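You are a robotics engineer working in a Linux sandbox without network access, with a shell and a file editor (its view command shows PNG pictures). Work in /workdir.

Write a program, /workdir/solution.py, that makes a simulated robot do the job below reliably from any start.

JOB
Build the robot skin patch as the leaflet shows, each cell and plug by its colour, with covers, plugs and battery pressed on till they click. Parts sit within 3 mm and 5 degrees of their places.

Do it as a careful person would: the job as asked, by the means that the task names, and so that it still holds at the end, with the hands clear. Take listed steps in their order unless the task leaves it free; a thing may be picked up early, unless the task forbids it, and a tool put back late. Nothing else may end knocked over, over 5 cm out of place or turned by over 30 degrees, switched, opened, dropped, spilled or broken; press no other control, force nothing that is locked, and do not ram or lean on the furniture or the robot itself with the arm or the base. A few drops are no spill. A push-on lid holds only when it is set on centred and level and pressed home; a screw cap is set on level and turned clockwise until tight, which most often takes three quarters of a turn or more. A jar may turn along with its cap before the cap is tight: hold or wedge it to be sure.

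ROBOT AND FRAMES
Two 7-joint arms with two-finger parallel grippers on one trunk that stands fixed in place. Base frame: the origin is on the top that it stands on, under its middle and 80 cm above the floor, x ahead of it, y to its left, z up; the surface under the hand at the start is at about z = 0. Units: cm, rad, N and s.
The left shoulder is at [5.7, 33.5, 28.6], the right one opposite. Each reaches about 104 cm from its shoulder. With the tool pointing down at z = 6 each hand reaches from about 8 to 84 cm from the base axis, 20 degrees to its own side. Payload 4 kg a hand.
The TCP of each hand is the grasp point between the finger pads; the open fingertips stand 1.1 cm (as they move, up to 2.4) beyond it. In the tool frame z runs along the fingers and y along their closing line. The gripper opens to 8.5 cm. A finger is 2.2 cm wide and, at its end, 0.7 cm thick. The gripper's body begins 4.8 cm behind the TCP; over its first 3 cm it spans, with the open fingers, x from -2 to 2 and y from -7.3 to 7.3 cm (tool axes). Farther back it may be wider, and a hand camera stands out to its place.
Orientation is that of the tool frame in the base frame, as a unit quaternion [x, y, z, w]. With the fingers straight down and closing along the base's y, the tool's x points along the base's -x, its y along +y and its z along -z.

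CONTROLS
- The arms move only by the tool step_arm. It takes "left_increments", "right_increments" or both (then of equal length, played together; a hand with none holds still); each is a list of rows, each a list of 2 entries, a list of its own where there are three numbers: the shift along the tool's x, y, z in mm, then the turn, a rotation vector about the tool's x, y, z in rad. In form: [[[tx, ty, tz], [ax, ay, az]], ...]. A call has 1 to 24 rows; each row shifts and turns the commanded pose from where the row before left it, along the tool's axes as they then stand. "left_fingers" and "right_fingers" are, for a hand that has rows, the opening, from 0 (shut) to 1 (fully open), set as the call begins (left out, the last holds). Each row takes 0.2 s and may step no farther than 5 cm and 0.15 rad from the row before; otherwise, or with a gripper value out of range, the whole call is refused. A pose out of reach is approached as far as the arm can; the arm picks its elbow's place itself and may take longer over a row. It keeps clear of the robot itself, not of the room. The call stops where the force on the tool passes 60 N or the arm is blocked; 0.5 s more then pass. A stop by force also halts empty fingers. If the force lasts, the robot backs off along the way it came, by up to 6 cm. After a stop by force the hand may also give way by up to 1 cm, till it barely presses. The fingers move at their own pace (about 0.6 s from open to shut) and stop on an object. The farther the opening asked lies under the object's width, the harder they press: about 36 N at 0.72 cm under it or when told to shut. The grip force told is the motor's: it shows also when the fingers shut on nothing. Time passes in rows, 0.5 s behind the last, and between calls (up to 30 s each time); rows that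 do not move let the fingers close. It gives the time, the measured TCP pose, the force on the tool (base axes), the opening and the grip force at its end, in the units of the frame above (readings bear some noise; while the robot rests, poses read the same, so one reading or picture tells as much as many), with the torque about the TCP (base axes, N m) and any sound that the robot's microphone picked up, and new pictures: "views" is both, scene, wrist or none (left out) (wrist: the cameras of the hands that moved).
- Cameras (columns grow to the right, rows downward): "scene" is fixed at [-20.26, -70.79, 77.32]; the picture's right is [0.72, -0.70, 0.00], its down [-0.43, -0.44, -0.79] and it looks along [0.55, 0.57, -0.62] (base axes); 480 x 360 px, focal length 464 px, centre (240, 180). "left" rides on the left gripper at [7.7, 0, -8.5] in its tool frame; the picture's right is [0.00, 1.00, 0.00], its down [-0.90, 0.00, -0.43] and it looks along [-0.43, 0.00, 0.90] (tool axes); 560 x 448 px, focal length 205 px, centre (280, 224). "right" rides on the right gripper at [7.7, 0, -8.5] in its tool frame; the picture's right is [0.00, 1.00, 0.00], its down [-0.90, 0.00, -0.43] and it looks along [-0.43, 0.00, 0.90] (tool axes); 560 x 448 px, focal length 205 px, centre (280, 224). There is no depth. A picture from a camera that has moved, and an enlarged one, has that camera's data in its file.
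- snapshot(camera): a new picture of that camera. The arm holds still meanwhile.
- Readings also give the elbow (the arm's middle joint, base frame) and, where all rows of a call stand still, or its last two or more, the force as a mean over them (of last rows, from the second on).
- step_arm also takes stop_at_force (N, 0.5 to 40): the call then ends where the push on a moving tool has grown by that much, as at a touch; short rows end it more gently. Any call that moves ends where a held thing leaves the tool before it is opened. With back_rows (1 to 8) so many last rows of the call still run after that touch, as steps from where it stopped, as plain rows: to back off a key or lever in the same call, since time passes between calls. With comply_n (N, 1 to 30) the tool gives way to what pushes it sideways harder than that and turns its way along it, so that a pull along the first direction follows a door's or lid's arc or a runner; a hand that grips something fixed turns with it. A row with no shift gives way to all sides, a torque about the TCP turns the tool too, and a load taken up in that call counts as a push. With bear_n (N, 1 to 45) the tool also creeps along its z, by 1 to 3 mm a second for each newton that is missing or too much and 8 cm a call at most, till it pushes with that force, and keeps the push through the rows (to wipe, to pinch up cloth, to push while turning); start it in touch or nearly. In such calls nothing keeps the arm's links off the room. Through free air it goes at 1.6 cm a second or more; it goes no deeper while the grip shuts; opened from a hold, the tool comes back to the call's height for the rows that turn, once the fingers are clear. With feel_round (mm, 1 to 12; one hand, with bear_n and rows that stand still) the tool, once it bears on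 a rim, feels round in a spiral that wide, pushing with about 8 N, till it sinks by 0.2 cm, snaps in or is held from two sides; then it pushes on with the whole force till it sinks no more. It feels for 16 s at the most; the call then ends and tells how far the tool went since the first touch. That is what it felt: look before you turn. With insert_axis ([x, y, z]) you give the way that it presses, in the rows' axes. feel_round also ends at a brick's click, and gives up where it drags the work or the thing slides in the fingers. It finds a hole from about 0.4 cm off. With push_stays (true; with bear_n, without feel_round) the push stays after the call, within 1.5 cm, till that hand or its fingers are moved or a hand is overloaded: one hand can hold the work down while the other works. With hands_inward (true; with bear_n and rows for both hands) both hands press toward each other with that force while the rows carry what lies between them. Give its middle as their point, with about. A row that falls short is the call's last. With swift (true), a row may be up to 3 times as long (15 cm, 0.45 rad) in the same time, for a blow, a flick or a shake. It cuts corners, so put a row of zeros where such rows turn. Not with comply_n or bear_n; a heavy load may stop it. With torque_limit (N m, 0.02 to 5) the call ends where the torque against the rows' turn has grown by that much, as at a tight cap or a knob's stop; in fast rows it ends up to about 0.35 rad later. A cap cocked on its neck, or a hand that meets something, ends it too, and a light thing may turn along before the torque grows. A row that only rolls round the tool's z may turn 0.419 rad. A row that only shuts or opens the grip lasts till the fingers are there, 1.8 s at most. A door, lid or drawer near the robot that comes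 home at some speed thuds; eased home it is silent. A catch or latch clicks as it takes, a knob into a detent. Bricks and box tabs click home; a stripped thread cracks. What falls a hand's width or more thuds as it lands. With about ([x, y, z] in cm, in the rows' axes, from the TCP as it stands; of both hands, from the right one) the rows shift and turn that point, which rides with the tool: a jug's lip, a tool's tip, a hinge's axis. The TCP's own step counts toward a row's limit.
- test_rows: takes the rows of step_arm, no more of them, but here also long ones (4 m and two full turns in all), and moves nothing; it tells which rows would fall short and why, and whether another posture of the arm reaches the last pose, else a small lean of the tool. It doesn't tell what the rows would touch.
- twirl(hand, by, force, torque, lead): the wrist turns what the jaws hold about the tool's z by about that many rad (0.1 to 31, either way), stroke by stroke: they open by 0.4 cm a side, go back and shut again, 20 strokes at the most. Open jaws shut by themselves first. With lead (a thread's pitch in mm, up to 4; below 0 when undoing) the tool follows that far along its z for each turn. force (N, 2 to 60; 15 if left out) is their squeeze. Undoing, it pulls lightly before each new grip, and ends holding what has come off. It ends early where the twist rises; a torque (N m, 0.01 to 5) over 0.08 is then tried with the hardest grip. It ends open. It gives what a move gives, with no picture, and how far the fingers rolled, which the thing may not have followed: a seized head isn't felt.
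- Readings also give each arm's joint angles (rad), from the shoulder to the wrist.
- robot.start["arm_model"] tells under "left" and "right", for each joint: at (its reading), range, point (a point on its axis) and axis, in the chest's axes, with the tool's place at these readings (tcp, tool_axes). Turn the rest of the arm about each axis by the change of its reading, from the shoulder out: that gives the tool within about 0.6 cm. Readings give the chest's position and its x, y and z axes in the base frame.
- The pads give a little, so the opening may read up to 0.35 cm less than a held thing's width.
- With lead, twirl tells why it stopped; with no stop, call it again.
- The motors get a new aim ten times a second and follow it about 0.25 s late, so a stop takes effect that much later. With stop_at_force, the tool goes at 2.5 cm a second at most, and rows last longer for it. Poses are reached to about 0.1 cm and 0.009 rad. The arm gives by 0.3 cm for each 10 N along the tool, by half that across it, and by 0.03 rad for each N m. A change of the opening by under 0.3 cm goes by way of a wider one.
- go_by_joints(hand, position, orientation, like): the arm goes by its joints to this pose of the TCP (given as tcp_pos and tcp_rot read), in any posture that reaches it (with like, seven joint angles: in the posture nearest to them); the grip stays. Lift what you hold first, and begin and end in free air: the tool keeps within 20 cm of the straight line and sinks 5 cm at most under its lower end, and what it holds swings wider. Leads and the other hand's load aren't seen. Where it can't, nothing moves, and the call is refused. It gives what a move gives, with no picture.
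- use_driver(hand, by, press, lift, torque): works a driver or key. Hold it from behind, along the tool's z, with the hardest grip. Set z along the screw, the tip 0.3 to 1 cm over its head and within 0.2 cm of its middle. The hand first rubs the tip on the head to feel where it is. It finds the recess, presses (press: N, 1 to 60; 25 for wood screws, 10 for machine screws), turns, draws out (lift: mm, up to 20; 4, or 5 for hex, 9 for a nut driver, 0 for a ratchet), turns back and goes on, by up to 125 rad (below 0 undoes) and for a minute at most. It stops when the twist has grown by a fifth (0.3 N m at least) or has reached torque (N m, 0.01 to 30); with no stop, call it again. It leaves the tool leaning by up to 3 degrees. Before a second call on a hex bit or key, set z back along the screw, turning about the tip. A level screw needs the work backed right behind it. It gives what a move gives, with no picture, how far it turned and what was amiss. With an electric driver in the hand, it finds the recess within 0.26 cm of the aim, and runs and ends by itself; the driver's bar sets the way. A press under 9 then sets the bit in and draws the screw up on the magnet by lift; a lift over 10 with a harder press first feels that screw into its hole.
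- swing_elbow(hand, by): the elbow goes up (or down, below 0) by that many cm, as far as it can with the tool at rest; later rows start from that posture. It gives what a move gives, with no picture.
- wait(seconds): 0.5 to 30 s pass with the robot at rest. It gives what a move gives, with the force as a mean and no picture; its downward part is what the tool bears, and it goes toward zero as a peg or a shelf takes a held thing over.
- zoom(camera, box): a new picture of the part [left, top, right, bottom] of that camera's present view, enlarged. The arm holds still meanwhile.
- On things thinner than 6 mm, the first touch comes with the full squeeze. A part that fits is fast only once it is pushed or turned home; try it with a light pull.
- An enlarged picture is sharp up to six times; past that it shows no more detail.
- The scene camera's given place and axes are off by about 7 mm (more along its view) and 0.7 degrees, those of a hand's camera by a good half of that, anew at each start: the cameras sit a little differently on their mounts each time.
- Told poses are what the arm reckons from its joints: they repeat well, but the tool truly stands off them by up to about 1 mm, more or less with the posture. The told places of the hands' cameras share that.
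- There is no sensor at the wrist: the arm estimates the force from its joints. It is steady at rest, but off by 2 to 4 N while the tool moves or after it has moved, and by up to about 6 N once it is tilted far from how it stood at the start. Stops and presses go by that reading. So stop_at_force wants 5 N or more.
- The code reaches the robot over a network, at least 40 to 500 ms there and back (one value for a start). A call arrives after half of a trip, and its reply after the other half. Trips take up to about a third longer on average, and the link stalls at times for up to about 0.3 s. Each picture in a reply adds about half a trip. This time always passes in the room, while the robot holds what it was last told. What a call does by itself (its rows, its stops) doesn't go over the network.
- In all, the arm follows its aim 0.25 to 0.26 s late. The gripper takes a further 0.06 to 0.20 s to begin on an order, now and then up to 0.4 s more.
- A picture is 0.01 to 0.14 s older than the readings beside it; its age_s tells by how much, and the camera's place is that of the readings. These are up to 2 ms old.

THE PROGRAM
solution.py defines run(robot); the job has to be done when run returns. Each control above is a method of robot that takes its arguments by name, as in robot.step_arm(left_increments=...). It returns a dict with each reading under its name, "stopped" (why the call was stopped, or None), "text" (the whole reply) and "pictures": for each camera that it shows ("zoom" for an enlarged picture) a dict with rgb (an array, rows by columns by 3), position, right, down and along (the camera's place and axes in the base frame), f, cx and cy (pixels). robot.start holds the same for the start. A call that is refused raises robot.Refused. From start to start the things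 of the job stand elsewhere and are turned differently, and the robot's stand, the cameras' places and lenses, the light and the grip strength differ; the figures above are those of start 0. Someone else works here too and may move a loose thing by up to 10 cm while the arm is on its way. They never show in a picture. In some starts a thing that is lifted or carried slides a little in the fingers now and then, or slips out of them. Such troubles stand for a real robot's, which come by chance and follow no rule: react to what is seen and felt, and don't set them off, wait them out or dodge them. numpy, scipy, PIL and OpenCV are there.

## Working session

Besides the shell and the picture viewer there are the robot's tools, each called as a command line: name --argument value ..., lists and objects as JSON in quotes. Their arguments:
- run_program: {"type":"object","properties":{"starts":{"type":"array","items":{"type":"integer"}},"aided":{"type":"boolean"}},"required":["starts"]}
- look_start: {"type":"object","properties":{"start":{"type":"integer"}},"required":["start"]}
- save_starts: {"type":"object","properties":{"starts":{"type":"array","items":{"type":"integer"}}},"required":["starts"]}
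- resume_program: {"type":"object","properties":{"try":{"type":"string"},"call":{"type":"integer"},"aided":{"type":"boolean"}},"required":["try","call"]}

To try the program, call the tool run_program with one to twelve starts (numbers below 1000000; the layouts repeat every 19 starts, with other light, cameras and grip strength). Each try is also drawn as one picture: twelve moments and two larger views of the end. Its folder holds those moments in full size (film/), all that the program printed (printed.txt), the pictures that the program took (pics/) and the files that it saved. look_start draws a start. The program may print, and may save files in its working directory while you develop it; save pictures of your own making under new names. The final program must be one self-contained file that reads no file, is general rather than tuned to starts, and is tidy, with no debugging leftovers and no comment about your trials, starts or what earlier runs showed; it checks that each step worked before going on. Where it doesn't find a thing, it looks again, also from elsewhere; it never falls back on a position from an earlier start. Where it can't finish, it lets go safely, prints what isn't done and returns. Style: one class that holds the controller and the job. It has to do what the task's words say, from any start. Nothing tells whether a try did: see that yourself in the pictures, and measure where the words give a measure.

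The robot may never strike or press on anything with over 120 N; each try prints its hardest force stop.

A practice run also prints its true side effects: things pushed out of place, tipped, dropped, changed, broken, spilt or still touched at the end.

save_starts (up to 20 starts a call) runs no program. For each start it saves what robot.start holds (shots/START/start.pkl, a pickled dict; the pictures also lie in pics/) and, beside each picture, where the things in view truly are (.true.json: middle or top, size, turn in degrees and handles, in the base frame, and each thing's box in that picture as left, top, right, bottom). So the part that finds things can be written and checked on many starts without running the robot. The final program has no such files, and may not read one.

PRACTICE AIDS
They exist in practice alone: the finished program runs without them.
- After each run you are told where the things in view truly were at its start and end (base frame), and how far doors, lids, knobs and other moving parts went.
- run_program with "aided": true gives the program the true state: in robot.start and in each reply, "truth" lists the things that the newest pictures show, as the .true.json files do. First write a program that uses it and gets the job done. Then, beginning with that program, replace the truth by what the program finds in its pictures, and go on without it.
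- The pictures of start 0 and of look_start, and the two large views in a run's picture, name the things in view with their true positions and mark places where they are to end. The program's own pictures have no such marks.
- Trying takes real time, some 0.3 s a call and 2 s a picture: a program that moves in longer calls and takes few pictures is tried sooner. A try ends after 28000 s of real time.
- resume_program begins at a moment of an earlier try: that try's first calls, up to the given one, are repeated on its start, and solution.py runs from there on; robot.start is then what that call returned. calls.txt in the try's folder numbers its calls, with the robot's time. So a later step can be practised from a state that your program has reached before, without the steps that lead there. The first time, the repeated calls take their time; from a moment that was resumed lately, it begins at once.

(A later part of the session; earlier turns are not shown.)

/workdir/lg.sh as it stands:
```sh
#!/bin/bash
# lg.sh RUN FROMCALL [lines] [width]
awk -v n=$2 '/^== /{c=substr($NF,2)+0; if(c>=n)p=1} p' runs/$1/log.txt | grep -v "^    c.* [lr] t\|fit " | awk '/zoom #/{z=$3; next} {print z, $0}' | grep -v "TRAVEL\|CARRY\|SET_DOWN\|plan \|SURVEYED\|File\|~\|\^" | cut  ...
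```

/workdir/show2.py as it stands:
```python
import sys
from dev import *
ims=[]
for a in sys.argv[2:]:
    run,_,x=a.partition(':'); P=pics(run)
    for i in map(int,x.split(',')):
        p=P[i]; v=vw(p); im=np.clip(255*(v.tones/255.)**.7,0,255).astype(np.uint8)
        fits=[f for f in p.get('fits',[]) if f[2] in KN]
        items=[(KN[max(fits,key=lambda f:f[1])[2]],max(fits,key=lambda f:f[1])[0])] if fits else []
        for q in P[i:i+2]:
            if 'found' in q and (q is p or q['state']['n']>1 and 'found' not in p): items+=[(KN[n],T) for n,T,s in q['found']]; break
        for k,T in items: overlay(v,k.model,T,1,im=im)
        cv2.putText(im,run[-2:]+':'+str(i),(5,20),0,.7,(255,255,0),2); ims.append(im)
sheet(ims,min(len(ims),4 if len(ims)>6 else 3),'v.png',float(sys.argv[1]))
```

run_program --starts '[43,44,45,46,47,48,49,50,51,52,53,54]'

```text
start 43: the program ran to its end; ended at 956 s after 563 calls; force stops 0; side effects: none; picture: runs/017_start43/film.png
truly, at the start (base frame, cm): skin carrier middle [26.0, -5.8, 1.0], turned -175.0 degrees; range cell middle [31.1, 26.7, 1.5], turned 0.0 degrees; force cell middle [37.5, 16.2, 1.5], turned -53.0 degrees; heat cell middle [36.4, 38.5, 1.5], turned -87.0 degrees; force cell middle [28.9, 39.8, 1.5], turned 64.0 degrees; force cell middle [31.3, 15.9, 1.5], turned 165.0 degrees; range cell middle [37.1, 33.5, 1.5], turned 73.0 degrees; heat cell middle [38.9, 8.4, 0.9], turned -66.0 degrees; skin hub middle [19.1, -32.3, 1.4], turned -52.0 degrees; cell cover middle [39.8, -23.1, 1.5], turned -161.0 degrees; cell cover middle [38.1, -29.4, 1.5], turned -85.0 degrees; cell cover middle [39.0, -39.9, 1.5], turned -160.0 degrees; cell cover middle [31.8, -55.0, 0.9], turned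 118.0 degrees; cell cover middle [30.0, -23.1, 1.5], turned -85.0 degrees; cell cover middle [30.7, -30.1, 1.5], turned -85.0 degrees; cell cover middle [31.3, -37.1, 1.5], turned -85.0 degrees
truly, at the end (base frame, cm): skin carrier middle [26.0, -5.8, 1.0], turned -175.0 degrees; range cell middle [30.0, -5.5, 2.3], turned -55.0 degrees; force cell middle [33.2, -10.1, 2.3], turned -115.0 degrees; heat cell middle [26.7, -0.9, 2.3], turned -175.0 degrees; force cell middle [35.6, -5.0, 2.3], turned 5.0 degrees; force cell middle [24.4, -6.0, 2.3], turned 125.0 degrees; range cell middle [32.3, -0.4, 2.3], turned 65.0 degrees; heat cell middle [27.6, -10.6, 2.3], turned -55.0 degrees; skin hub middle [17.0, -9.4, 2.3], turned -175.0 degrees; cell cover middle [24.4, -6.0, 2.4], turned -175.0 degrees; cell cover middle [33.2, -10.0, 2.4], turned -115.0 degrees; cell cover middle [32.3, -0.4, 2.4], turned -55.0 degrees; cell cover middle [29.9, -5.5, 2.4], turned -115.0 degrees; cell cover middle [27.6, -10.5, 2.4], turned 5.0 degrees; cell cover middle [35.5, -5.0, 2.4], turned 5.0 degrees; terminator plug middle [16.7, -5.9, 3.7], turned 17.0 degrees
The skin patch is built.

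start 44: the program ran to its end; ended at 1146 s after 659 calls; force stops 0; side effects: none; picture: runs/017_start44/film.png
truly, at the start (base frame, cm): skin carrier middle [28.9, 1.9, 1.0], turned -86.0 degrees; range cell middle [31.2, 34.9, 1.5], turned -90.0 degrees; force cell middle [33.3, 22.7, 1.5], turned -71.0 degrees; heat cell middle [42.3, 46.1, 1.3], turned -140.0 degrees; force cell middle [31.2, 41.7, 1.5], turned -90.0 degrees; force cell middle [31.2, 28.1, 1.5], turned -90.0 degrees; range cell middle [38.8, 29.8, 1.5], turned 40.0 degrees; heat cell middle [41.2, 18.6, 1.5], turned -70.0 degrees; skin hub middle [20.1, -29.6, 1.5], turned -120.0 degrees; cell cover middle [38.2, -18.0, 1.5], turned -90.0 degrees; cell cover middle [38.2, -25.0, 1.5], turned -90.0 degrees; cell cover middle [40.9, -35.3, 1.5], turned 92.0 degrees; cell cover middle [35.5, -43.4, 1.4], turned 103.0 degrees; cell cover middle [30.7, -18.0, 1.5], turned -90.0 degrees; cell cover middle [30.7, -25.0, 1.5], turned -90.0 degrees; cell cover middle [30.7, -32.0, 1.5], turned -90.0 degrees
truly, at the end (base frame, cm): skin carrier middle [28.9, 1.9, 1.0], turned -86.0 degrees; range cell middle [28.7, 5.8, 2.3], turned -26.0 degrees; force cell middle [33.3, 8.9, 2.3], turned -26.0 degrees; heat cell middle [24.0, 2.7, 2.3], turned -146.0 degrees; force cell middle [29.0, 0.2, 2.3], turned -146.0 degrees; force cell middle [28.3, 11.4, 2.3], turned -146.0 degrees; range cell middle [23.6, 8.3, 2.3], turned -26.0 degrees; heat cell middle [33.7, 3.4, 2.3], turned -86.0 degrees; skin hub middle [32.3, -7.2, 2.3], turned -86.0 degrees; cell cover middle [29.0, 0.3, 2.4], turned -86.0 degrees; cell cover middle [33.7, 3.4, 2.4], turned -86.0 degrees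; cell cover middle [23.6, 8.3, 2.4], turned 154.0 degrees; cell cover middle [24.0, 2.7, 2.4], turned -86.0 degrees; cell cover middle [28.7, 5.8, 2.4], turned -86.0 degrees; cell cover middle [33.3, 9.0, 2.4], turned -26.0 degrees; cell cover middle [28.3, 11.4, 2.4], turned 34.0 degrees
The skin patch is built.

start 45: the program ran to its end; ended at 1590 s after 723 calls; force stops 0; side effects: none; picture: runs/017_start45/film.png
truly, at the start (base frame, cm): skin carrier middle [28.0, 1.4, 1.0], turned -1.0 degrees; range cell middle [33.1, 35.3, 1.5], turned 95.0 degrees; force cell middle [38.0, 28.1, 1.5], turned -90.0 degrees; heat cell middle [39.2, 45.2, 1.5], turned 152.0 degrees; force cell middle [25.8, 45.2, 1.5], turned 67.0 degrees; force cell middle [31.2, 28.1, 1.5], turned -90.0 degrees; range cell middle [42.5, 38.7, 1.3], turned -171.0 degrees; heat cell middle [38.8, 16.1, 1.2], turned 93.0 degrees; skin hub middle [21.5, -27.6, 1.5], turned -45.0 degrees; cell cover middle [42.1, -18.9, 1.4], turned -179.0 degrees; cell cover middle [38.2, -25.0, 1.5], turned -90.0 degrees; cell cover middle [39.8, -33.8, 1.5], turned 145.0 degrees; cell cover middle [36.7, -41.2, 1.5], turned -121.0 degrees; cell cover middle [30.7, -18.0, 1.5], turned -90.0 degrees; cell cover middle [30.7, -25.0, 1.5], turned -90.0 degrees; cell cover middle [30.7, -32.0, 1.5], turned -90.0 degrees
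truly, at the end (base frame, cm): skin carrier middle [28.0, 1.4, 1.0], turned -1.0 degrees; range cell middle [21.1, -3.3, 2.3], turned -2.0 degrees; force cell middle [18.4, 1.7, 2.3], turned 178.0 degrees; heat cell middle [26.9, 6.3, 2.3], turned 118.0 degrees; force cell middle [29.6, 1.3, 2.3], turned -1.0 degrees; force cell middle [21.3, 6.4, 2.3], turned -122.0 degrees; range cell middle [24.0, 1.5, 2.3], turned -2.0 degrees; heat cell middle [26.7, -3.4, 2.3], turned 118.0 degrees; skin hub middle [37.3, 4.0, 2.3], turned -1.0 degrees; cell cover middle [29.6, 1.4, 2.4], turned 59.0 degrees; cell cover middle [21.1, -3.3, 2.4], turned -122.0 degrees; cell cover middle [26.7, -3.4, 2.4], turned -62.0 degrees; cell cover middle [24.0, 1.5, 2.4], turned -62.0 degrees; cell cover middle [18.4, 1.7, 2.4], turned -61.0 degrees; terminator plug middle [37.2, 0.4, 3.7], turned -151.0 degrees; lamp plug middle [37.3, 3.8, 4.0], turned -73.0 degrees
The skin patch is built.

start 46: the program ran to its end; ended at 1595 s after 831 calls; force stops 0; side effects: none; picture: runs/017_start46/film.png
truly, at the start (base frame, cm): skin carrier middle [31.0, 0.0, 1.0], turned -90.0 degrees; range cell middle [31.2, 34.9, 1.5], turned -90.0 degrees; force cell middle [38.0, 28.1, 1.5], turned -90.0 degrees; heat cell middle [36.2, 43.4, 1.5], turned -19.0 degrees; force cell middle [25.2, 46.7, 1.3], turned -168.0 degrees; force cell middle [32.4, 28.8, 1.5], turned -47.0 degrees; range cell middle [39.6, 33.4, 1.5], turned -2.0 degrees; heat cell middle [37.2, 18.8, 1.5], turned -54.0 degrees; skin hub middle [19.6, -31.4, 1.4], turned 79.0 degrees; cell cover middle [40.1, -21.2, 1.5], turned -81.0 degrees; cell cover middle [38.4, -27.6, 1.5], turned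 -87.0 degrees; cell cover middle [38.8, -34.6, 1.5], turned -87.0 degrees; cell cover middle [31.5, -50.6, 0.9], turned -126.0 degrees; cell cover middle [32.1, -21.7, 1.5], turned 113.0 degrees; cell cover middle [30.9, -28.0, 1.5], turned -87.0 degrees; cell cover middle [32.6, -35.7, 1.5], turned 15.0 degrees
truly, at the end (base frame, cm): skin carrier middle [31.0, 0.0, 1.0], turned -90.0 degrees; range cell middle [26.1, 6.8, 2.3], turned -90.0 degrees; force cell middle [35.9, 6.8, 2.3], turned -150.0 degrees; heat cell middle [26.2, 1.2, 2.3], turned -90.0 degrees; force cell middle [31.0, 9.6, 2.3], turned 91.0 degrees; force cell middle [31.0, -1.6, 2.3], turned -90.0 degrees; range cell middle [31.0, 4.0, 2.3], turned -90.0 degrees; heat cell middle [35.8, 1.2, 2.3], turned -90.0 degrees; skin hub middle [33.9, -9.2, 2.3], turned -90.0 degrees; cell cover middle [31.0, -1.6, 2.4], turned -90.0 degrees; cell cover middle [35.8, 6.8, 2.4], turned -90.0 degrees; cell cover middle [31.0, 9.6, 2.4], turned 30.0 degrees; cell cover middle [26.1, 1.2, 2.4], turned -30.0 degrees; cell cover middle [31.0, 4.0, 2.4], turned 90.0 degrees; cell cover middle [35.8, 1.2, 2.4], turned -90.0 degrees; terminator plug middle [30.3, -9.2, 3.7], turned 174.0 degrees
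The skin patch is built.

start 47: the program ran to its end; ended at 1190 s after 720 calls; force stops 0; side effects: none; picture: runs/017_start47/film.png
truly, at the start (base frame, cm): skin carrier middle [25.5, 0.8, 1.0], turned -165.0 degrees; range cell middle [34.0, 35.0, 1.5], turned 35.0 degrees; force cell middle [39.3, 27.8, 1.5], turned -89.0 degrees; heat cell middle [39.1, 41.4, 1.5], turned -89.0 degrees; force cell middle [32.3, 41.3, 1.5], turned -89.0 degrees; force cell middle [32.5, 25.1, 1.5], turned -129.0 degrees; range cell middle [39.2, 34.6, 1.5], turned -89.0 degrees; heat cell middle [39.4, 21.0, 1.5], turned -89.0 degrees; skin hub middle [20.0, -29.2, 1.5], turned -75.0 degrees; cell cover middle [38.2, -18.0, 1.5], turned -90.0 degrees; cell cover middle [38.2, -25.0, 1.5], turned -90.0 degrees; cell cover middle [38.2, -32.0, 1.5], turned -90.0 degrees; cell cover middle [40.1, -42.0, 1.4], turned 113.0 degrees; cell cover middle [30.7, -18.0, 1.5], turned -90.0 degrees; cell cover middle [31.9, -26.2, 1.5], turned -176.0 degrees; cell cover middle [30.7, -32.0, 1.5], turned -90.0 degrees
truly, at the end (base frame, cm): skin carrier middle [25.5, 0.8, 1.0], turned -165.0 degrees; range cell middle [29.4, 1.8, 2.3], turned -45.0 degrees; force cell middle [33.3, -2.2, 2.3], turned -166.0 degrees; heat cell middle [25.5, 5.7, 2.3], turned -165.0 degrees; force cell middle [34.8, 3.2, 2.3], turned -165.0 degrees; force cell middle [24.0, 0.3, 2.3], turned 135.0 degrees; range cell middle [30.9, 7.2, 2.3], turned -165.0 degrees; heat cell middle [27.9, -3.7, 2.3], turned -165.0 degrees; skin hub middle [17.3, -4.2, 2.3], turned -165.0 degrees; cell cover middle [24.0, 0.4, 2.4], turned -105.0 degrees; cell cover middle [33.3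, -2.2, 2.4], turned 74.0 degrees; cell cover middle [30.8, 7.2, 2.4], turned 15.0 degrees; cell cover middle [25.4, 5.8, 2.4], turned -165.0 degrees; cell cover middle [29.4, 1.8, 2.4], turned -105.0 degrees; cell cover middle [27.9, -3.6, 2.4], turned -105.0 degrees; cell cover middle [34.8, 3.2, 2.4], turned -45.0 degrees
The skin patch is built.

start 48: the program ran to its end; ended at 1070 s after 659 calls; force stops 0; side effects: none; picture: runs/017_start48/film.png
truly, at the start (base frame, cm): skin carrier middle [21.1, -7.6, 1.0], turned -95.0 degrees; range cell middle [26.2, 24.9, 1.5], turned -90.0 degrees; force cell middle [33.0, 18.1, 1.5], turned -90.0 degrees; heat cell middle [34.2, 36.3, 1.3], turned 102.0 degrees; force cell middle [26.2, 31.7, 1.5], turned -90.0 degrees; force cell middle [26.2, 18.1, 1.5], turned -90.0 degrees; range cell middle [35.9, 26.5, 1.5], turned 118.0 degrees; heat cell middle [28.2, 12.1, 1.5], turned -179.0 degrees; skin hub middle [16.6, -53.7, 1.4], turned 24.0 degrees; cell cover middle [33.2, -28.0, 1.5], turned -90.0 degrees; cell cover middle [33.2, -35.0, 1.5], turned -90.0 degrees; cell cover middle [35.0, -43.5, 1.5], turned 80.0 degrees; cell cover middle [34.7, -52.8, 1.4], turned -148.0 degrees; cell cover middle [23.3, -26.5, 1.5], turned 59.0 degrees; cell cover middle [23.4, -34.2, 1.5], turned -146.0 degrees; cell cover middle [25.7, -42.0, 1.5], turned -90.0 degrees
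truly, at the end (base frame, cm): skin carrier middle [21.1, -7.6, 1.0], turned -95.0 degrees; force cell middle [26.6, -1.3, 2.3], turned -155.0 degrees; heat cell middle [16.4, -6.0, 2.3], turned 145.0 degrees; range cell middle [16.9, -0.4, 2.3], turned 85.0 degrees; skin hub middle [23.1, -17.0, 2.3], turned -95.0 degrees; cell cover middle [21.0, -9.2, 2.4], turned -95.0 degrees; cell cover middle [26.5, -1.3, 2.4], turned 25.0 degrees; cell cover middle [16.9, -0.4, 2.4], turned 25.0 degrees; cell cover middle [16.4, -6.0, 2.4], turned -35.0 degrees; cell cover middle [26.0, -6.9, 2.4], turned -155.0 degrees; cell cover middle [21.9, 1.9, 2.4], turned 25.0 degrees; lamp plug middle [38.8, 6.9, 0.9], turned -166.0 degrees; aerial plug middle [26.2, -17.3, 5.2], turned 107.0 degrees; battery pack middle [25.6, -50.7, 1.6], turned -28.0 degrees; blue cover board middle [26.0, -38.5, 0.3], turned -90.0 degrees; skin patch leaflet middle [56.2, -47.6, 13.3], turned -91.0 degrees
Not done: yellow plug, battery

start 49: the program ran to its end; ended at 1145 s after 621 calls; force stops 0; side effects: none; picture: runs/017_start49/film.png
truly, at the start (base frame, cm): skin carrier middle [23.2, -3.5, 1.0], turned -87.0 degrees; range cell middle [27.3, 33.3, 1.5], turned 22.0 degrees; force cell middle [31.4, 25.7, 1.5], turned 106.0 degrees; heat cell middle [33.0, 36.7, 1.5], turned -90.0 degrees; force cell middle [21.2, 39.4, 1.5], turned -45.0 degrees; force cell middle [23.6, 20.6, 1.5], turned 148.0 degrees; range cell middle [35.5, 31.3, 1.5], turned 156.0 degrees; heat cell middle [28.8, 18.8, 1.5], turned 176.0 degrees; skin hub middle [15.1, -24.4, 1.5], turned -94.0 degrees; cell cover middle [33.2, -23.0, 1.5], turned -90.0 degrees; cell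 cover middle [33.2, -30.0, 1.5], turned -90.0 degrees; cell cover middle [33.2, -37.0, 1.5], turned -90.0 degrees; cell cover middle [26.6, -56.5, 0.9], turned 155.0 degrees; cell cover middle [25.2, -21.4, 1.5], turned -127.0 degrees; cell cover middle [25.7, -30.0, 1.5], turned -90.0 degrees; cell cover middle [22.3, -37.6, 1.5], turned -158.0 degrees
truly, at the end (base frame, cm): skin carrier middle [23.2, -3.5, 1.0], turned -87.0 degrees; force cell middle [27.6, 3.5, 2.3], turned 93.0 degrees; heat cell middle [18.3, -2.6, 2.3], turned -87.0 degrees; range cell middle [23.0, 0.5, 2.3], turned -148.0 degrees; skin hub middle [26.5, -12.6, 2.3], turned -87.0 degrees; cell cover middle [23.3, -5.1, 2.4], turned -27.0 degrees; cell cover middle [27.7, 3.6, 2.4], turned 33.0 degrees; cell cover middle [18.0, 3.0, 2.4], turned -87.0 degrees; cell cover middle [18.3, -2.6, 2.4], turned -87.0 degrees; cell cover middle [23.0, 0.5, 2.4], turned -87.0 degrees; cell cover middle [28.0, -2.0, 2.4], turned -87.0 degrees; cell cover middle [22.7, 6.1, 2.4], turned 154.0 degrees; terminator plug middle [22.9, -12.8, 3.7], turned 97.0 degrees; lamp plug middle [26.2, -12.6, 4.0], turned 148.0 degrees; aerial plug middle [29.7, -12.4, 5.2], turned 27.0 degrees; battery pack middle [16.9, -13.1, 2.4], turned -87.0 degrees
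The skin patch is built.

start 50: the program ran to its end; ended at 1697 s after 935 calls; force stops 0; side effects: none; picture: runs/017_start50/film.png
truly, at the start (base frame, cm): skin carrier middle [31.0, 0.4, 1.0], turned -91.0 degrees; range cell middle [31.2, 34.9, 1.5], turned -90.0 degrees; force cell middle [41.1, 29.1, 1.5], turned 169.0 degrees; heat cell middle [41.9, 43.6, 1.4], turned 133.0 degrees; force cell middle [32.9, 40.4, 1.5], turned -6.0 degrees; force cell middle [31.2, 28.1, 1.5], turned -90.0 degrees; range cell middle [41.2, 35.8, 1.5], turned 10.0 degrees; heat cell middle [35.3, 22.8, 1.5], turned -79.0 degrees; skin hub middle [20.9, -20.0, 1.5], turned -89.0 degrees; cell cover middle [38.2, -18.0, 1.5], turned -90.0 degrees; cell cover middle [38.2, -25.0, 1.5], turned -90.0 degrees; cell cover middle [39.9, -32.5, 1.5], turned 85.0 degrees; cell cover middle [38.0, -50.8, 0.9], turned -174.0 degrees; cell cover middle [30.7, -18.0, 1.5], turned -90.0 degrees; cell cover middle [32.3, -25.9, 1.5], turned 0.0 degrees; cell cover middle [30.7, -32.0, 1.5], turned -90.0 degrees
truly, at the end (base frame, cm): skin carrier middle [31.0, 0.4, 1.0], turned -91.0 degrees; force cell middle [36.0, 7.1, 2.3], turned 149.0 degrees; heat cell middle [26.2, 1.7, 2.3], turned -92.0 degrees; force cell middle [31.2, 10.0, 2.3], turned -92.0 degrees; range cell middle [26.3, 7.3, 2.3], turned -91.0 degrees; heat cell middle [35.9, 1.5, 2.3], turned -91.0 degrees; skin hub middle [33.7, -8.8, 2.3], turned -91.0 degrees; cell cover middle [31.1, 4.4, 2.4], turned -91.0 degrees; cell cover middle [35.9, 1.5, 2.4], turned -91.0 degrees; cell cover middle [31.0, -1.2, 2.4], turned 29.0 degrees; cell cover middle [36.0, 7.1, 2.4],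 turned -31.0 degrees; terminator plug middle [30.1, -8.8, 3.7], turned 16.0 degrees; lamp plug middle [33.4, -8.9, 4.0], turned 122.0 degrees; aerial plug middle [37.0, -9.0, 5.2], turned -28.0 degrees; battery pack middle [27.8, -39.0, 1.6], turned 43.0 degrees; blue cell board middle [31.0, 31.5, 0.8], turned -90.0 degrees
Not done: black plug, battery

start 51: the program ran to its end; ended at 1168 s after 666 calls; force stops 0; side effects: none; picture: runs/017_start51/film.png
truly, at the start (base frame, cm): skin carrier middle [31.4, -4.6, 1.0], turned -91.0 degrees; range cell middle [29.0, 33.1, 1.5], turned -164.0 degrees; force cell middle [37.3, 24.7, 1.5], turned 70.0 degrees; heat cell middle [40.3, 37.6, 1.5], turned 160.0 degrees; force cell middle [30.1, 39.2, 1.5], turned -53.0 degrees; force cell middle [26.7, 18.9, 1.5], turned -99.0 degrees; range cell middle [38.0, 29.9, 1.5], turned -90.0 degrees; heat cell middle [39.4, 12.8, 1.5], turned 171.0 degrees; skin hub middle [21.0, -25.1, 1.5], turned -22.0 degrees; cell cover middle [38.2, -23.0, 1.5], turned -90.0 degrees; cell cover middle [38.2, -30.0, 1.5], turned -90.0 degrees; cell cover middle [38.2, -37.0, 1.5], turned -90.0 degrees; cell cover middle [27.3, -54.0, 0.9], turned -106.0 degrees; cell cover middle [30.7, -23.0, 1.5], turned -90.0 degrees; cell cover middle [30.7, -30.0, 1.5], turned -90.0 degrees; cell cover middle [27.2, -37.6, 1.5], turned -9.0 degrees
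truly, at the end (base frame, cm): skin carrier middle [31.4, -4.6, 1.0], turned -91.0 degrees; range cell middle [26.8, 2.3, 2.3], turned 149.0 degrees; force cell middle [36.4, 2.1, 2.3], turned 29.0 degrees; heat cell middle [26.6, -3.3, 2.3], turned 149.0 degrees; force cell middle [31.6, 5.0, 2.3], turned -151.0 degrees; force cell middle [31.4, -6.2, 2.3], turned -151.0 degrees; range cell middle [31.5, -0.6, 2.3], turned -91.0 degrees; heat cell middle [36.3, -3.5, 2.3], turned -151.0 degrees; skin hub middle [34.0, -13.9, 2.3], turned -91.0 degrees; cell cover middle [31.5, -0.6, 2.4], turned -91.0 degrees; cell cover middle [36.4, 2.1, 2.4], turned -91.0 degrees; cell cover middle [31.6, 5.0, 2.4], turned 29.0 degrees; cell cover middle [26.6, -3.3, 2.4], turned -31.0 degrees; cell cover middle [31.4, -6.2, 2.4], turned -31.0 degrees; cell cover middle [36.3, -3.5, 2.4], turned -91.0 degrees; cell cover middle [26.7, 2.3, 2.4], turned 29.0 degrees
Not done: red plug, battery

start 52: the program ran to its end; ended at 1201 s after 716 calls; force stops 0; side effects: none; picture: runs/017_start52/film.png
truly, at the start (base frame, cm): skin carrier middle [27.0, -9.1, 1.0], turned -84.0 degrees; range cell middle [31.2, 24.9, 1.5], turned -90.0 degrees; force cell middle [40.3, 17.8, 1.5], turned -115.0 degrees; heat cell middle [42.8, 35.1, 1.3], turned 83.0 degrees; force cell middle [25.4, 37.1, 1.2], turned -150.0 degrees; force cell middle [31.2, 18.1, 1.5], turned -90.0 degrees; range cell middle [38.0, 24.9, 1.5], turned -90.0 degrees; heat cell middle [35.5, 8.8, 1.5], turned -68.0 degrees; skin hub middle [23.8, -33.4, 1.5], turned -176.0 degrees; cell cover middle [38.2, -28.0, 1.5], turned -90.0 degrees; cell cover middle [38.2, -35.0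, 1.5], turned -90.0 degrees; cell cover middle [38.2, -42.0, 1.5], turned -90.0 degrees; cell cover middle [34.7, -54.3, 1.3], turned -23.0 degrees; cell cover middle [30.7, -28.0, 1.5], turned -90.0 degrees; cell cover middle [30.7, -35.0, 1.5], turned -90.0 degrees; cell cover middle [30.7, -42.0, 1.5], turned -90.0 degrees
truly, at the end (base frame, cm): skin carrier middle [27.1, -9.1, 1.0], turned -84.0 degrees; range cell middle [26.6, -5.1, 2.3], turned -144.0 degrees; force cell middle [31.2, -1.8, 2.3], turned -144.0 degrees; heat cell middle [22.1, -8.4, 2.3], turned -24.0 degrees; force cell middle [26.0, 0.4, 2.3], turned -144.0 degrees; force cell middle [27.3, -10.7, 2.3], turned -84.0 degrees; range cell middle [21.5, -2.9, 2.3], turned -144.0 degrees; heat cell middle [31.8, -7.4, 2.3], turned -84.0 degrees; skin hub middle [30.8, -18.0, 2.3], turned -84.0 degrees; cell cover middle [27.2, -10.7, 2.4], turned -84.0 degrees; cell cover middle [31.2, -1.8, 2.4], turned 36.0 degrees; cell cover middle [26.6, -5.1, 2.4], turned -24.0 degrees; cell cover middle [31.7, -7.4, 2.4], turned -144.0 degrees; terminator plug middle [27.2, -18.4, 3.7], turned 152.0 degrees; lamp plug middle [30.6, -18.0, 4.0], turned -72.0 degrees; aerial plug middle [34.0, -17.6, 5.2], turned 54.0 degrees
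The skin patch is built.

start 53: the program ran to its end; ended at 1076 s after 601 calls; force stops 0; side effects: none; picture: runs/017_start53/film.png
truly, at the start (base frame, cm): skin carrier middle [23.3, -5.1, 1.0], turned -93.0 degrees; range cell middle [31.2, 29.9, 1.5], turned -90.0 degrees; force cell middle [40.8, 24.9, 1.5], turned -60.0 degrees; heat cell middle [42.9, 38.5, 1.2], turned 35.0 degrees; force cell middle [35.9, 35.5, 1.5], turned -81.0 degrees; force cell middle [29.9, 21.7, 1.5], turned -61.0 degrees; range cell middle [38.0, 29.9, 1.5], turned -90.0 degrees; heat cell middle [38.0, 16.3, 1.5], turned -90.0 degrees; skin hub middle [19.4, -28.9, 1.4], turned 120.0 degrees; cell cover middle [38.2, -23.0, 1.5], turned -90.0 degrees; cell cover middle [38.2, -30.0, 1.5], turned -90.0 degrees; cell cover middle [40.7, -36.4, 1.5], turned 179.0 degrees; cell cover middle [37.5, -47.0, 1.5], turned -9.0 degrees; cell cover middle [31.9, -22.9, 1.5], turned 90.0 degrees; cell cover middle [30.7, -30.0, 1.5], turned -90.0 degrees; cell cover middle [30.9, -39.0, 1.5], turned -98.0 degrees
truly, at the end (base frame, cm): skin carrier middle [23.3, -5.1, 1.0], turned -93.0 degrees; range cell middle [18.8, 1.9, 2.3], turned -153.0 degrees; force cell middle [28.5, 1.4, 2.3], turned -33.0 degrees; heat cell middle [28.2, -4.2, 2.3], turned 27.0 degrees; force cell middle [23.8, 4.5, 2.3], turned -153.0 degrees; force cell middle [23.2, -6.7, 2.3], turned -93.0 degrees; range cell middle [23.5, -1.1, 2.3], turned -94.0 degrees; heat cell middle [18.5, -3.7, 2.3], turned -153.0 degrees; skin hub middle [25.6, -14.5, 2.3], turned -93.0 degrees; cell cover middle [23.2, -6.7, 2.4], turned -93.0 degrees; cell cover middle [23.8, 4.5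, 2.4], turned -33.0 degrees; cell cover middle [18.5, -3.6, 2.4], turned -33.0 degrees; cell cover middle [23.5, -1.1, 2.4], turned 87.0 degrees; cell cover middle [28.2, -4.1, 2.4], turned -33.0 degrees; cell cover middle [28.5, 1.4, 2.4], turned -33.0 degrees; cell cover middle [18.8, 1.9, 2.4], turned -33.0 degrees
The skin patch is built.

start 54: the program ran to its end; ended at 930 s after 572 calls; force stops 0; side effects: none; picture: runs/017_start54/film.png
truly, at the start (base frame, cm): skin carrier middle [23.4, -3.0, 1.0], turned -93.0 degrees; range cell middle [27.7, 29.5, 1.5], turned -69.0 degrees; force cell middle [33.0, 23.1, 1.5], turned -90.0 degrees; heat cell middle [36.1, 36.6, 1.5], turned -1.0 degrees; force cell middle [29.2, 39.8, 1.5], turned 115.0 degrees; force cell middle [26.2, 23.1, 1.5], turned -90.0 degrees; range cell middle [33.0, 29.9, 1.5], turned -90.0 degrees; heat cell middle [31.6, 17.7, 1.5], turned 78.0 degrees; skin hub middle [14.9, -21.9, 1.4], turned -59.0 degrees; cell cover middle [33.2, -23.0, 1.5], turned -90.0 degrees; cell cover middle [34.7, -30.0, 1.5], turned 79.0 degrees; cell cover middle [33.2, -37.0, 1.5], turned -90.0 degrees; cell cover middle [31.1, -54.9, 0.9], turned 45.0 degrees; cell cover middle [25.7, -23.0, 1.5], turned -90.0 degrees; cell cover middle [25.7, -30.0, 1.5], turned -90.0 degrees; cell cover middle [25.7, -37.0, 1.5], turned -90.0 degrees
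truly, at the end (base frame, cm): skin carrier middle [23.4, -3.0, 1.0], turned -93.0 degrees; range cell middle [18.9, 4.0, 2.3], turned -93.0 degrees; force cell middle [28.6, 3.5, 2.3], turned -153.0 degrees; heat cell middle [18.6, -1.6, 2.3], turned -93.0 degrees; force cell middle [23.9, 6.5, 2.3], turned 27.0 degrees; force cell middle [23.3, -4.7, 2.3], turned -153.0 degrees; range cell middle [23.6, 0.9, 2.3], turned -153.0 degrees; heat cell middle [28.3, -2.1, 2.3], turned 87.0 degrees; skin hub middle [25.7, -12.4, 2.3], turned -93.0 degrees; cell cover middle [23.3, -4.6, 2.4], turned -93.0 degrees; cell cover middle [28.6, 3.5, 2.4], turned 87.0 degrees; cell cover middle [18.6, -1.6, 2.4], turned 147.0 degrees; cell cover middle [23.6, 1.0, 2.4], turned -33.0 degrees; cell cover middle [28.3, -2.1, 2.4], turned -93.0 degrees; cell cover middle [23.9, 6.6, 2.4], turned 28.0 degrees; terminator plug middle [22.1, -12.2, 3.7], turned 163.0 degrees
The skin patch is built.
```

```bash
cd /workdir; grep -c CHAOS runs/017*/log.txt | tr '\n' ' '; for s in 48 50 51; do echo; echo "### $s"; n=$(grep -m1 "^== red plug" runs/017_start$s/log.txt | sed 's/.* c//'); ./lg.sh 017_start$s $n 200 170 | grep -v "END\|SURV" | sed 's/; holder[^;]*//g' | head -42; done
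```

```text
runs/017_start43/log.txt:2 runs/017_start44/log.txt:4 runs/017_start45/log.txt:2 runs/017_start46/log.txt:6 runs/017_start47/log.txt:5 runs/017_start48/log.txt:2 runs/017_start49/log.txt:4 runs/017_start50/log.txt:5 runs/017_start51/log.txt:3 runs/017_start52/log.txt:6 runs/017_start53/log.txt:1 runs/017_start54/log.txt:3 
### 48
 == red plug [9.2, -0.8] c448
#130   seen red plug [15.7, 31.1, 2.4] t0 s0.60
#134   seat ok togo [0.03, -0.05, 0.06] clicks 8
#134 == yellow plug [9.2, 2.6] c470
#136   seen yellow plug [18.9, 24.6, 1.6] t90 s0.54
#136   DETOUR left 4.1 w1.7 pick [19.16, 24.49, 3.7] tilt 26.6 yaw -20.6 place [30.0, 23.7, 3.59] tilt 27.0 yaw -90.0 level 0>0
#138 == yellow plug [9.2, 2.6] c487
#140   seen yellow plug [30.5, 24.1, 1.5] t90 s0.56
#141   CHAOS yellow plug at [27.8, 9.5, 5.6] tilt 62 oncarrier [-17.1, 3.6]
#143   seen black plug [19.0, 9.7, 2.4] t0 s0.62; yellow plug [38.9, 6.8, 0.9] t86 s0.56
#143   LOOKED AROUND [27.8, 9.5, 8.5]
#143 == yellow plug [9.2, 2.6] c509
#145   seen yellow plug [38.9, 6.8, 0.9] t90 s0.55
#146   PICK FAILED
#146 == black plug [9.2, 6.0] c520
#148   seen black plug [19.0, 9.7, 2.4] t0 s0.62
#153   seat ok togo [0.06, -0.09, 0.31] clicks 9
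#153 == yellow plug [9.2, 2.6] c543
#155   seen yellow plug [38.9, 6.8, 0.9] t90 s0.53
#156   PICK FAILED
#156 == yellow plug [9.2, 2.6] c556
#158   seen yellow plug [38.9, 6.8, 0.9] t92 s0.45
#159   PICK FAILED
#159 == yellow plug [9.2, 2.6] c567
#161   seen yellow plug [38.8, 6.7, 0.8] t90 s0.54
#162   PICK FAILED
#162 == yellow plug [9.2, 2.6] c582
#164   seen yellow plug [38.9, 6.8, 0.9] t89 s0.53
#165   PICK FAILED
#165 == yellow plug [9.2, 2.6] c593
#167   seen yellow plug [38.9, 6.8, 0.9] t90 s0.56
#168   PICK FAILED
#168 == yellow plug [9.2, 2.6] c606
#170   seen yellow plug [38.8, 6.7, 0.8] t91 s0.52
#170   DETOUR right 3.3 w1.7 pick [38.93, 6.33, 2.78] tilt 8.4 yaw 103.7 place [30.0, 10.11, 3.48] tilt 9.0 yaw 90.0 level 0>0
#171   PICK FAILED
#171 == yellow plug [9.2, 2.6] c617
#173   seen yellow plug [38.8, 6.7, 0.9] t91 s0.52
#173   DETOUR right 4.2 w1.7 pick [38.93, 6.39, 3.0] tilt 19.1 yaw 103.8 place [30.0, 10.17, 3.6] tilt 18.0 yaw 90.0 level 0>0
#174   PICK FAILED
#174 == yellow plug [9.2, 2.6] c628
#176   seen yellow plug [38.9, 6.8, 0.9] t90 s0.50

### 50
 == red plug [9.2, -0.8] c697
#226   seen red plug [28.4, 37.2, 1.4] t90 s0.59
#230   seat ok togo [0.02, -0.07, -0.08] clicks 8
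#230 == yellow plug [9.2, 2.6] c720
#232   seen yellow plug [19.4, 24.2, 0.9] t97 s0.57
#232   DETOUR left 4.3 w1.7 pick [19.74, 24.13, 2.95] tilt 28.8 yaw -9.8 place [30.0, 23.42, 3.43] tilt 36.0 yaw -90.0 level 0>0
#234 == yellow plug [9.2, 2.6] c737
#236   seen yellow plug [30.0, 24.2, 1.4] t83 s0.55
#237   CHAOS yellow plug at [29.7, 12.4, 6.6] tilt 86 oncarrier [-12.3, -3.3]
#239   seen black plug [28.9, 16.2, 1.8] t1 s0.55; yellow plug [21.4, 16.4, 0.9] t84 s0.59
#239   LOOKED AROUND [31.3, 11.3, 8.8]
#239 == yellow plug [9.2, 2.6] c759
#241   seen yellow plug [21.4, 16.4, 0.9] t89 s0.68
#241   DETOUR left 3.1 w1.7 pick [21.67, 15.88, 3.04] tilt 15.0 yaw 25.4 place [33.0, 21.0, 3.69] tilt 0.0 yaw -30.0 level 0>0
#243 == black plug [9.2, 6.0] c776
#245   seen black plug [28.9, 16.2, 1.8] t0 s0.68; yellow plug [32.8, 20.8, 1.5] t90 s0.62
#249   seen 
#249   LOOKED AROUND [36.9, -8.9, 8.9]
#249 == black plug [9.2, 6.0] c796
#251   seen 
#253   seen black plug [49.6, -49.9, 1.5] t4 s0.35; black plug [48.9, -41.4, 1.3] t4 s0.37
#253   LOOKED AROUND [48.4, -50.7, 1.4]
#253 == black plug [9.2, 6.0] c805
#255   seen 
#257   seen black plug [49.5, -57.1, 1.9] t14 s0.36; black plug [49.3, -52.3, 2.0] t9 s0.42; black plug [48.6, -44.1, 1.9] t10 s0.38; black plug [48.6, -50.1, 1.5] t10 s0
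#257   LOOKED AROUND [48.9, -41.4, 1.3]
#257 == yellow plug [9.2, 2.6] c813
#259   seen yellow plug [32.9, 20.8, 1.5] t88 s0.63
#260   CHAOS yellow plug at [33.5, 2.8, 7.2] tilt 38 oncarrier [-2.2, 1.3]
#262   seen yellow plug [33.3, 2.9, 4.1] t78 s0.61
#262   LOOKED AROUND [33.3, 4.7, 9.3]
#262 == yellow plug [9.2, 2.6] c836
#264   seen yellow plug [33.3, 2.9, 4.0] t79 s0.53
#269   seat ok togo [0.15, 0.1, 0.08] clicks 10
#269 == black plug [9.2, 6.0] c861
#271   seen 
#273   seen black plug [48.9, -51.6, 2.1] t6 s0.38
#273   LOOKED AROUND [49.3, -52.3, 2.0]
#273 == black plug [9.2, 6.0] c870
#275   seen 
#277   seen black plug [50.1, -49.7, 1.8] t5 s0.34; black plug [50.1, -52.1, 2.0] t11 s0.35; black plug [49.3, -41.1, 1.9] t7 s0.38
#277   LOOKED AROUND [48.9, -51.6, 2.1]

### 51
 == red plug [9.2, -0.8] c425
#131   seen red plug [19.7, 35.9, 1.8] t0 s0.68
#132   CHAOS red plug at [20.3, 32.7, 6.1] tilt 1 oncarrier [-37.1, -11.7]
#134   seen yellow plug [21.0, 20.0, 2.4] t1 s0.60; red plug [11.
#134   LOOKED AROUND [20.4, 32.7, 9.1]
#134 == red plug [9.2, -0.8] c447
#136   seen red plug [11.3, 32.9, 0.8] t94 s0.51
#136   DETOUR NONE
#138   seen red plug [11.2, 32.9, 0.8] t91 s0.42
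#138   LOOKED AROUND [11.3, 32.9, 0.8]
#138   NUDGED
#138 == red plug [9.2, -0.8] c460
#140   seen red plug [11.2, 32.9, 0.7] t93 s0.51
#140   DETOUR NONE
#142   seen red plug [11.2, 32.9, 0.9] t96 s0.46
#142   LOOKED AROUND [11.2, 32.9, 0.7]
#142   NUDGED
#142 == yellow plug [9.2, 2.6] c471
#144   seen yellow plug [20.9, 19.9, 2.4] t0 s0.68
#148   seat ok togo [0.1, 0.0, 0.23] clicks 8
#148 == black plug [9.2, 6.0] c495
#150   seen black plug [24.6, 11.4, 1.8] t1 s0.68
#151   CHAOS black plug at [33.1, -5.4, 7.2] tilt 1 oncarrier [0.8, 1.7]
#153   seen black plug [35.9, -3.6, 4.2] t87 s0.40
#153   LOOKED AROUND [33.1, -5.4, 10.3]
#153 == black plug [9.2, 6.0] c516
#155   seen black plug [36.0, -3.6, 4.1] t91 s0.60
#159   seat ok togo [0.03, 0.08, 0.32] clicks 9
#159 == red plug [9.2, -0.8] c537
#161   seen red plug [11.2, 32.9, 0.7] t94 s0.52
#161   DETOUR NONE
#163   seen red plug [11.3, 32.9, 1.0] t89 s0.48
#163   LOOKED AROUND [11.2, 32.9, 0.7]
#163   NUDGED
#163 == red plug [9.2, -0.8] c550
#165   seen red plug [11.3, 32.9, 0.8] t94 s0.49
#165   DETOUR NONE
#167   seen red plug [11.3, 32.9, 0.8] t89 s0.50
#167   LOOKED AROUND [11.3, 32.9, 0.8]
#167   NUDGED
#167 == red plug [9.2, -0.8] c563
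#169   seen red plug [11.2, 32.9, 0.8] t94 s0.51
```

```bash
cd /workdir && awk '/^== black plug.*c776/{p=1} p' runs/017_start50/log.txt | head -34 | tail -24 | cut -c1-170; grep -B6 "PICK FAILED" runs/017_start48/log.txt | grep "sf\|fingers': 0.0\|fit" | cut -c1-130 | head -24; OMP_NUM_THREADS=1 python show2.py 0.72 017_start48:142,145,146,171 017_start51:134,135,136,138
```

```text
  fit pick s0.69 d[0.01, -0.02, 0.0] r[-0.1, -0.1, -0.1]
    c784 l t1349.5 2 [29.18, 15.99, 7.83] F[0.1, -0.9, -1.1] w2.55   
    c785 l t1352.0 10 [29.18, 16.02, 3.79] F[0.9, 0.1, -0.9] w2.55 {'sf': 7}  
    c786 l t1353.2 1 [29.18, 16.01, 3.8] F[1.0, 0.6, 0.2] w1.68 {'fingers': 0.0}  
    c787 l t1354.4 3 [29.22, 15.99, 5.83] F[0.0, -1.0, -3.1] w1.68   
    c788 l t1357.3 11 [37.0, -9.15, 10.92] F[0.2, 1.0, -3.3] w1.68   
    c789 zoom #247  
  fit measure_grip s0.66 d[0.06, -0.14, 0.24] r[0.8, 0.3, 0.0]
    c790 l t1358.6 2 [36.97, -9.03, 10.7] F[-0.1, 1.4, -2.5] w0.67   
  TRAVEL FAILED [36.95, -8.96, 10.7] tilt 8.2 yaw -61.0 [0.7, 0.9, -0.5, 1.3, 0.4, 1.2, -0.1]
  CARRY NONE
    c791 l t1359.6 1 [36.97, -9.03, 10.69] F[-0.1, 1.9, -2.3] w2.6 {'fingers': np.float64(0.31)}  
    c792 l t1361.0 4 [36.94, -9.0, 13.97] F[-1.0, -0.7, -3.1] w2.6   
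    c793 l t1362.8 5 [42.09, -2.56, 21.53] F[1.1, -0.5, -4.0] w2.6   
    c794 zoom #248  
    c795 l t1364.8 6 [29.24, -12.11, 21.52] F[2.1, 1.7, -2.1] w2.6   
    c796 zoom #249  
  seen 
  LOOKED AROUND [36.9, -8.9, 8.9]
  SET_DOWN
END black plug False try 1 cpu 270 real 2036
== black plug [9.2, 6.0] c796
    c797 l t1373.5 22 [25.85, 54.07, 25.86] F[-0.6, 0.6, -3.2] w2.6   
    c798 r t1376.4 10 [48.0, -46.59, 10.31] F[0.3, -0.5, -0.3] w4.56   
  fit pick s0.61 d[-0.0, -0.05, 0.03] r[0.2, 0.0, -0.1]
    c518 l t820.6 9 [39.19, 5.34, 4.26] F[1.5, 0.8, 1.2] w2.6 {'sf': 7} stop stopped in row 7 (left hand): touch 
  fit pick s0.57 d[-0.01, 0.0, -0.04] r[0.1, 0.0, 0.0]
    c554 r t875.2 10 [39.37, 4.96, 4.06] F[-0.9, -0.8, 0.5] w2.64 {'sf': 7} stop stopped in row 8 (right hand): touch 
  fit pick s0.50 d[-0.01, 0.02, 0.02] r[-0.1, -0.0, -0.2]
    c565 r t894.4 9 [39.35, 4.86, 4.04] F[1.9, -0.6, 2.5] w2.64 {'sf': 7} stop stopped in row 8 (right hand): touch 
  fit pick s0.59 d[0.03, 0.13, 0.03] r[0.0, 0.0, -0.4]
    c580 l t928.0 9 [39.19, 5.43, 4.24] F[2.7, 1.1, 1.5] w2.64 {'sf': 7} stop stopped in row 7 (left hand): touch 
  fit pick s0.60 d[-0.02, -0.05, 0.03] r[0.3, 0.1, -0.1]
    c591 l t944.7 9 [39.1, 5.45, 4.26] F[1.1, -0.3, 4.4] w2.64 {'sf': 7} stop stopped in row 7 (left hand): touch 
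  fit pick s0.57 d[-0.0, 0.01, -0.04] r[0.1, 0.0, -0.2]
    c604 r t970.6 10 [39.36, 4.99, 4.06] F[-0.7, 0.1, 1.8] w2.64 {'sf': 7} stop stopped in row 8 (right hand): touch 
  fit pick s0.46 d[0.05, 0.0, 0.03] r[-0.3, -0.1, -0.0]
    c615 r t991.0 9 [38.95, 6.43, 4.11] F[-0.2, -1.4, 3.0] w2.64 {'sf': 7} stop stopped in row 8 (right hand): touch 
  fit pick s0.50 d[0.02, 0.01, -0.0] r[-0.1, -0.0, 0.0]
    c626 r t1010.4 9 [39.06, 6.42, 4.19] F[-0.5, -0.7, 1.6] w2.64 {'sf': 7} stop stopped in row 8 (right hand): touch 
  fit pick s0.57 d[-0.02, 0.01, 0.0] r[-0.2, -0.1, -0.1]
    c637 r t1032.2 10 [38.92, 6.43, 4.13] F[-0.4, -1.9, 2.3] w2.64 {'sf': 7} stop stopped in row 9 (right hand): touch 
  fit pick s0.53 d[-0.04, 0.02, 0.02] r[-0.2, -0.0, 0.2]
    c651 r t1061.6 10 [38.92, 6.66, 4.19] F[0.2, -0.5, 1.8] w2.64 {'sf': 7} stop stopped in row 9 (right hand): touch 
```

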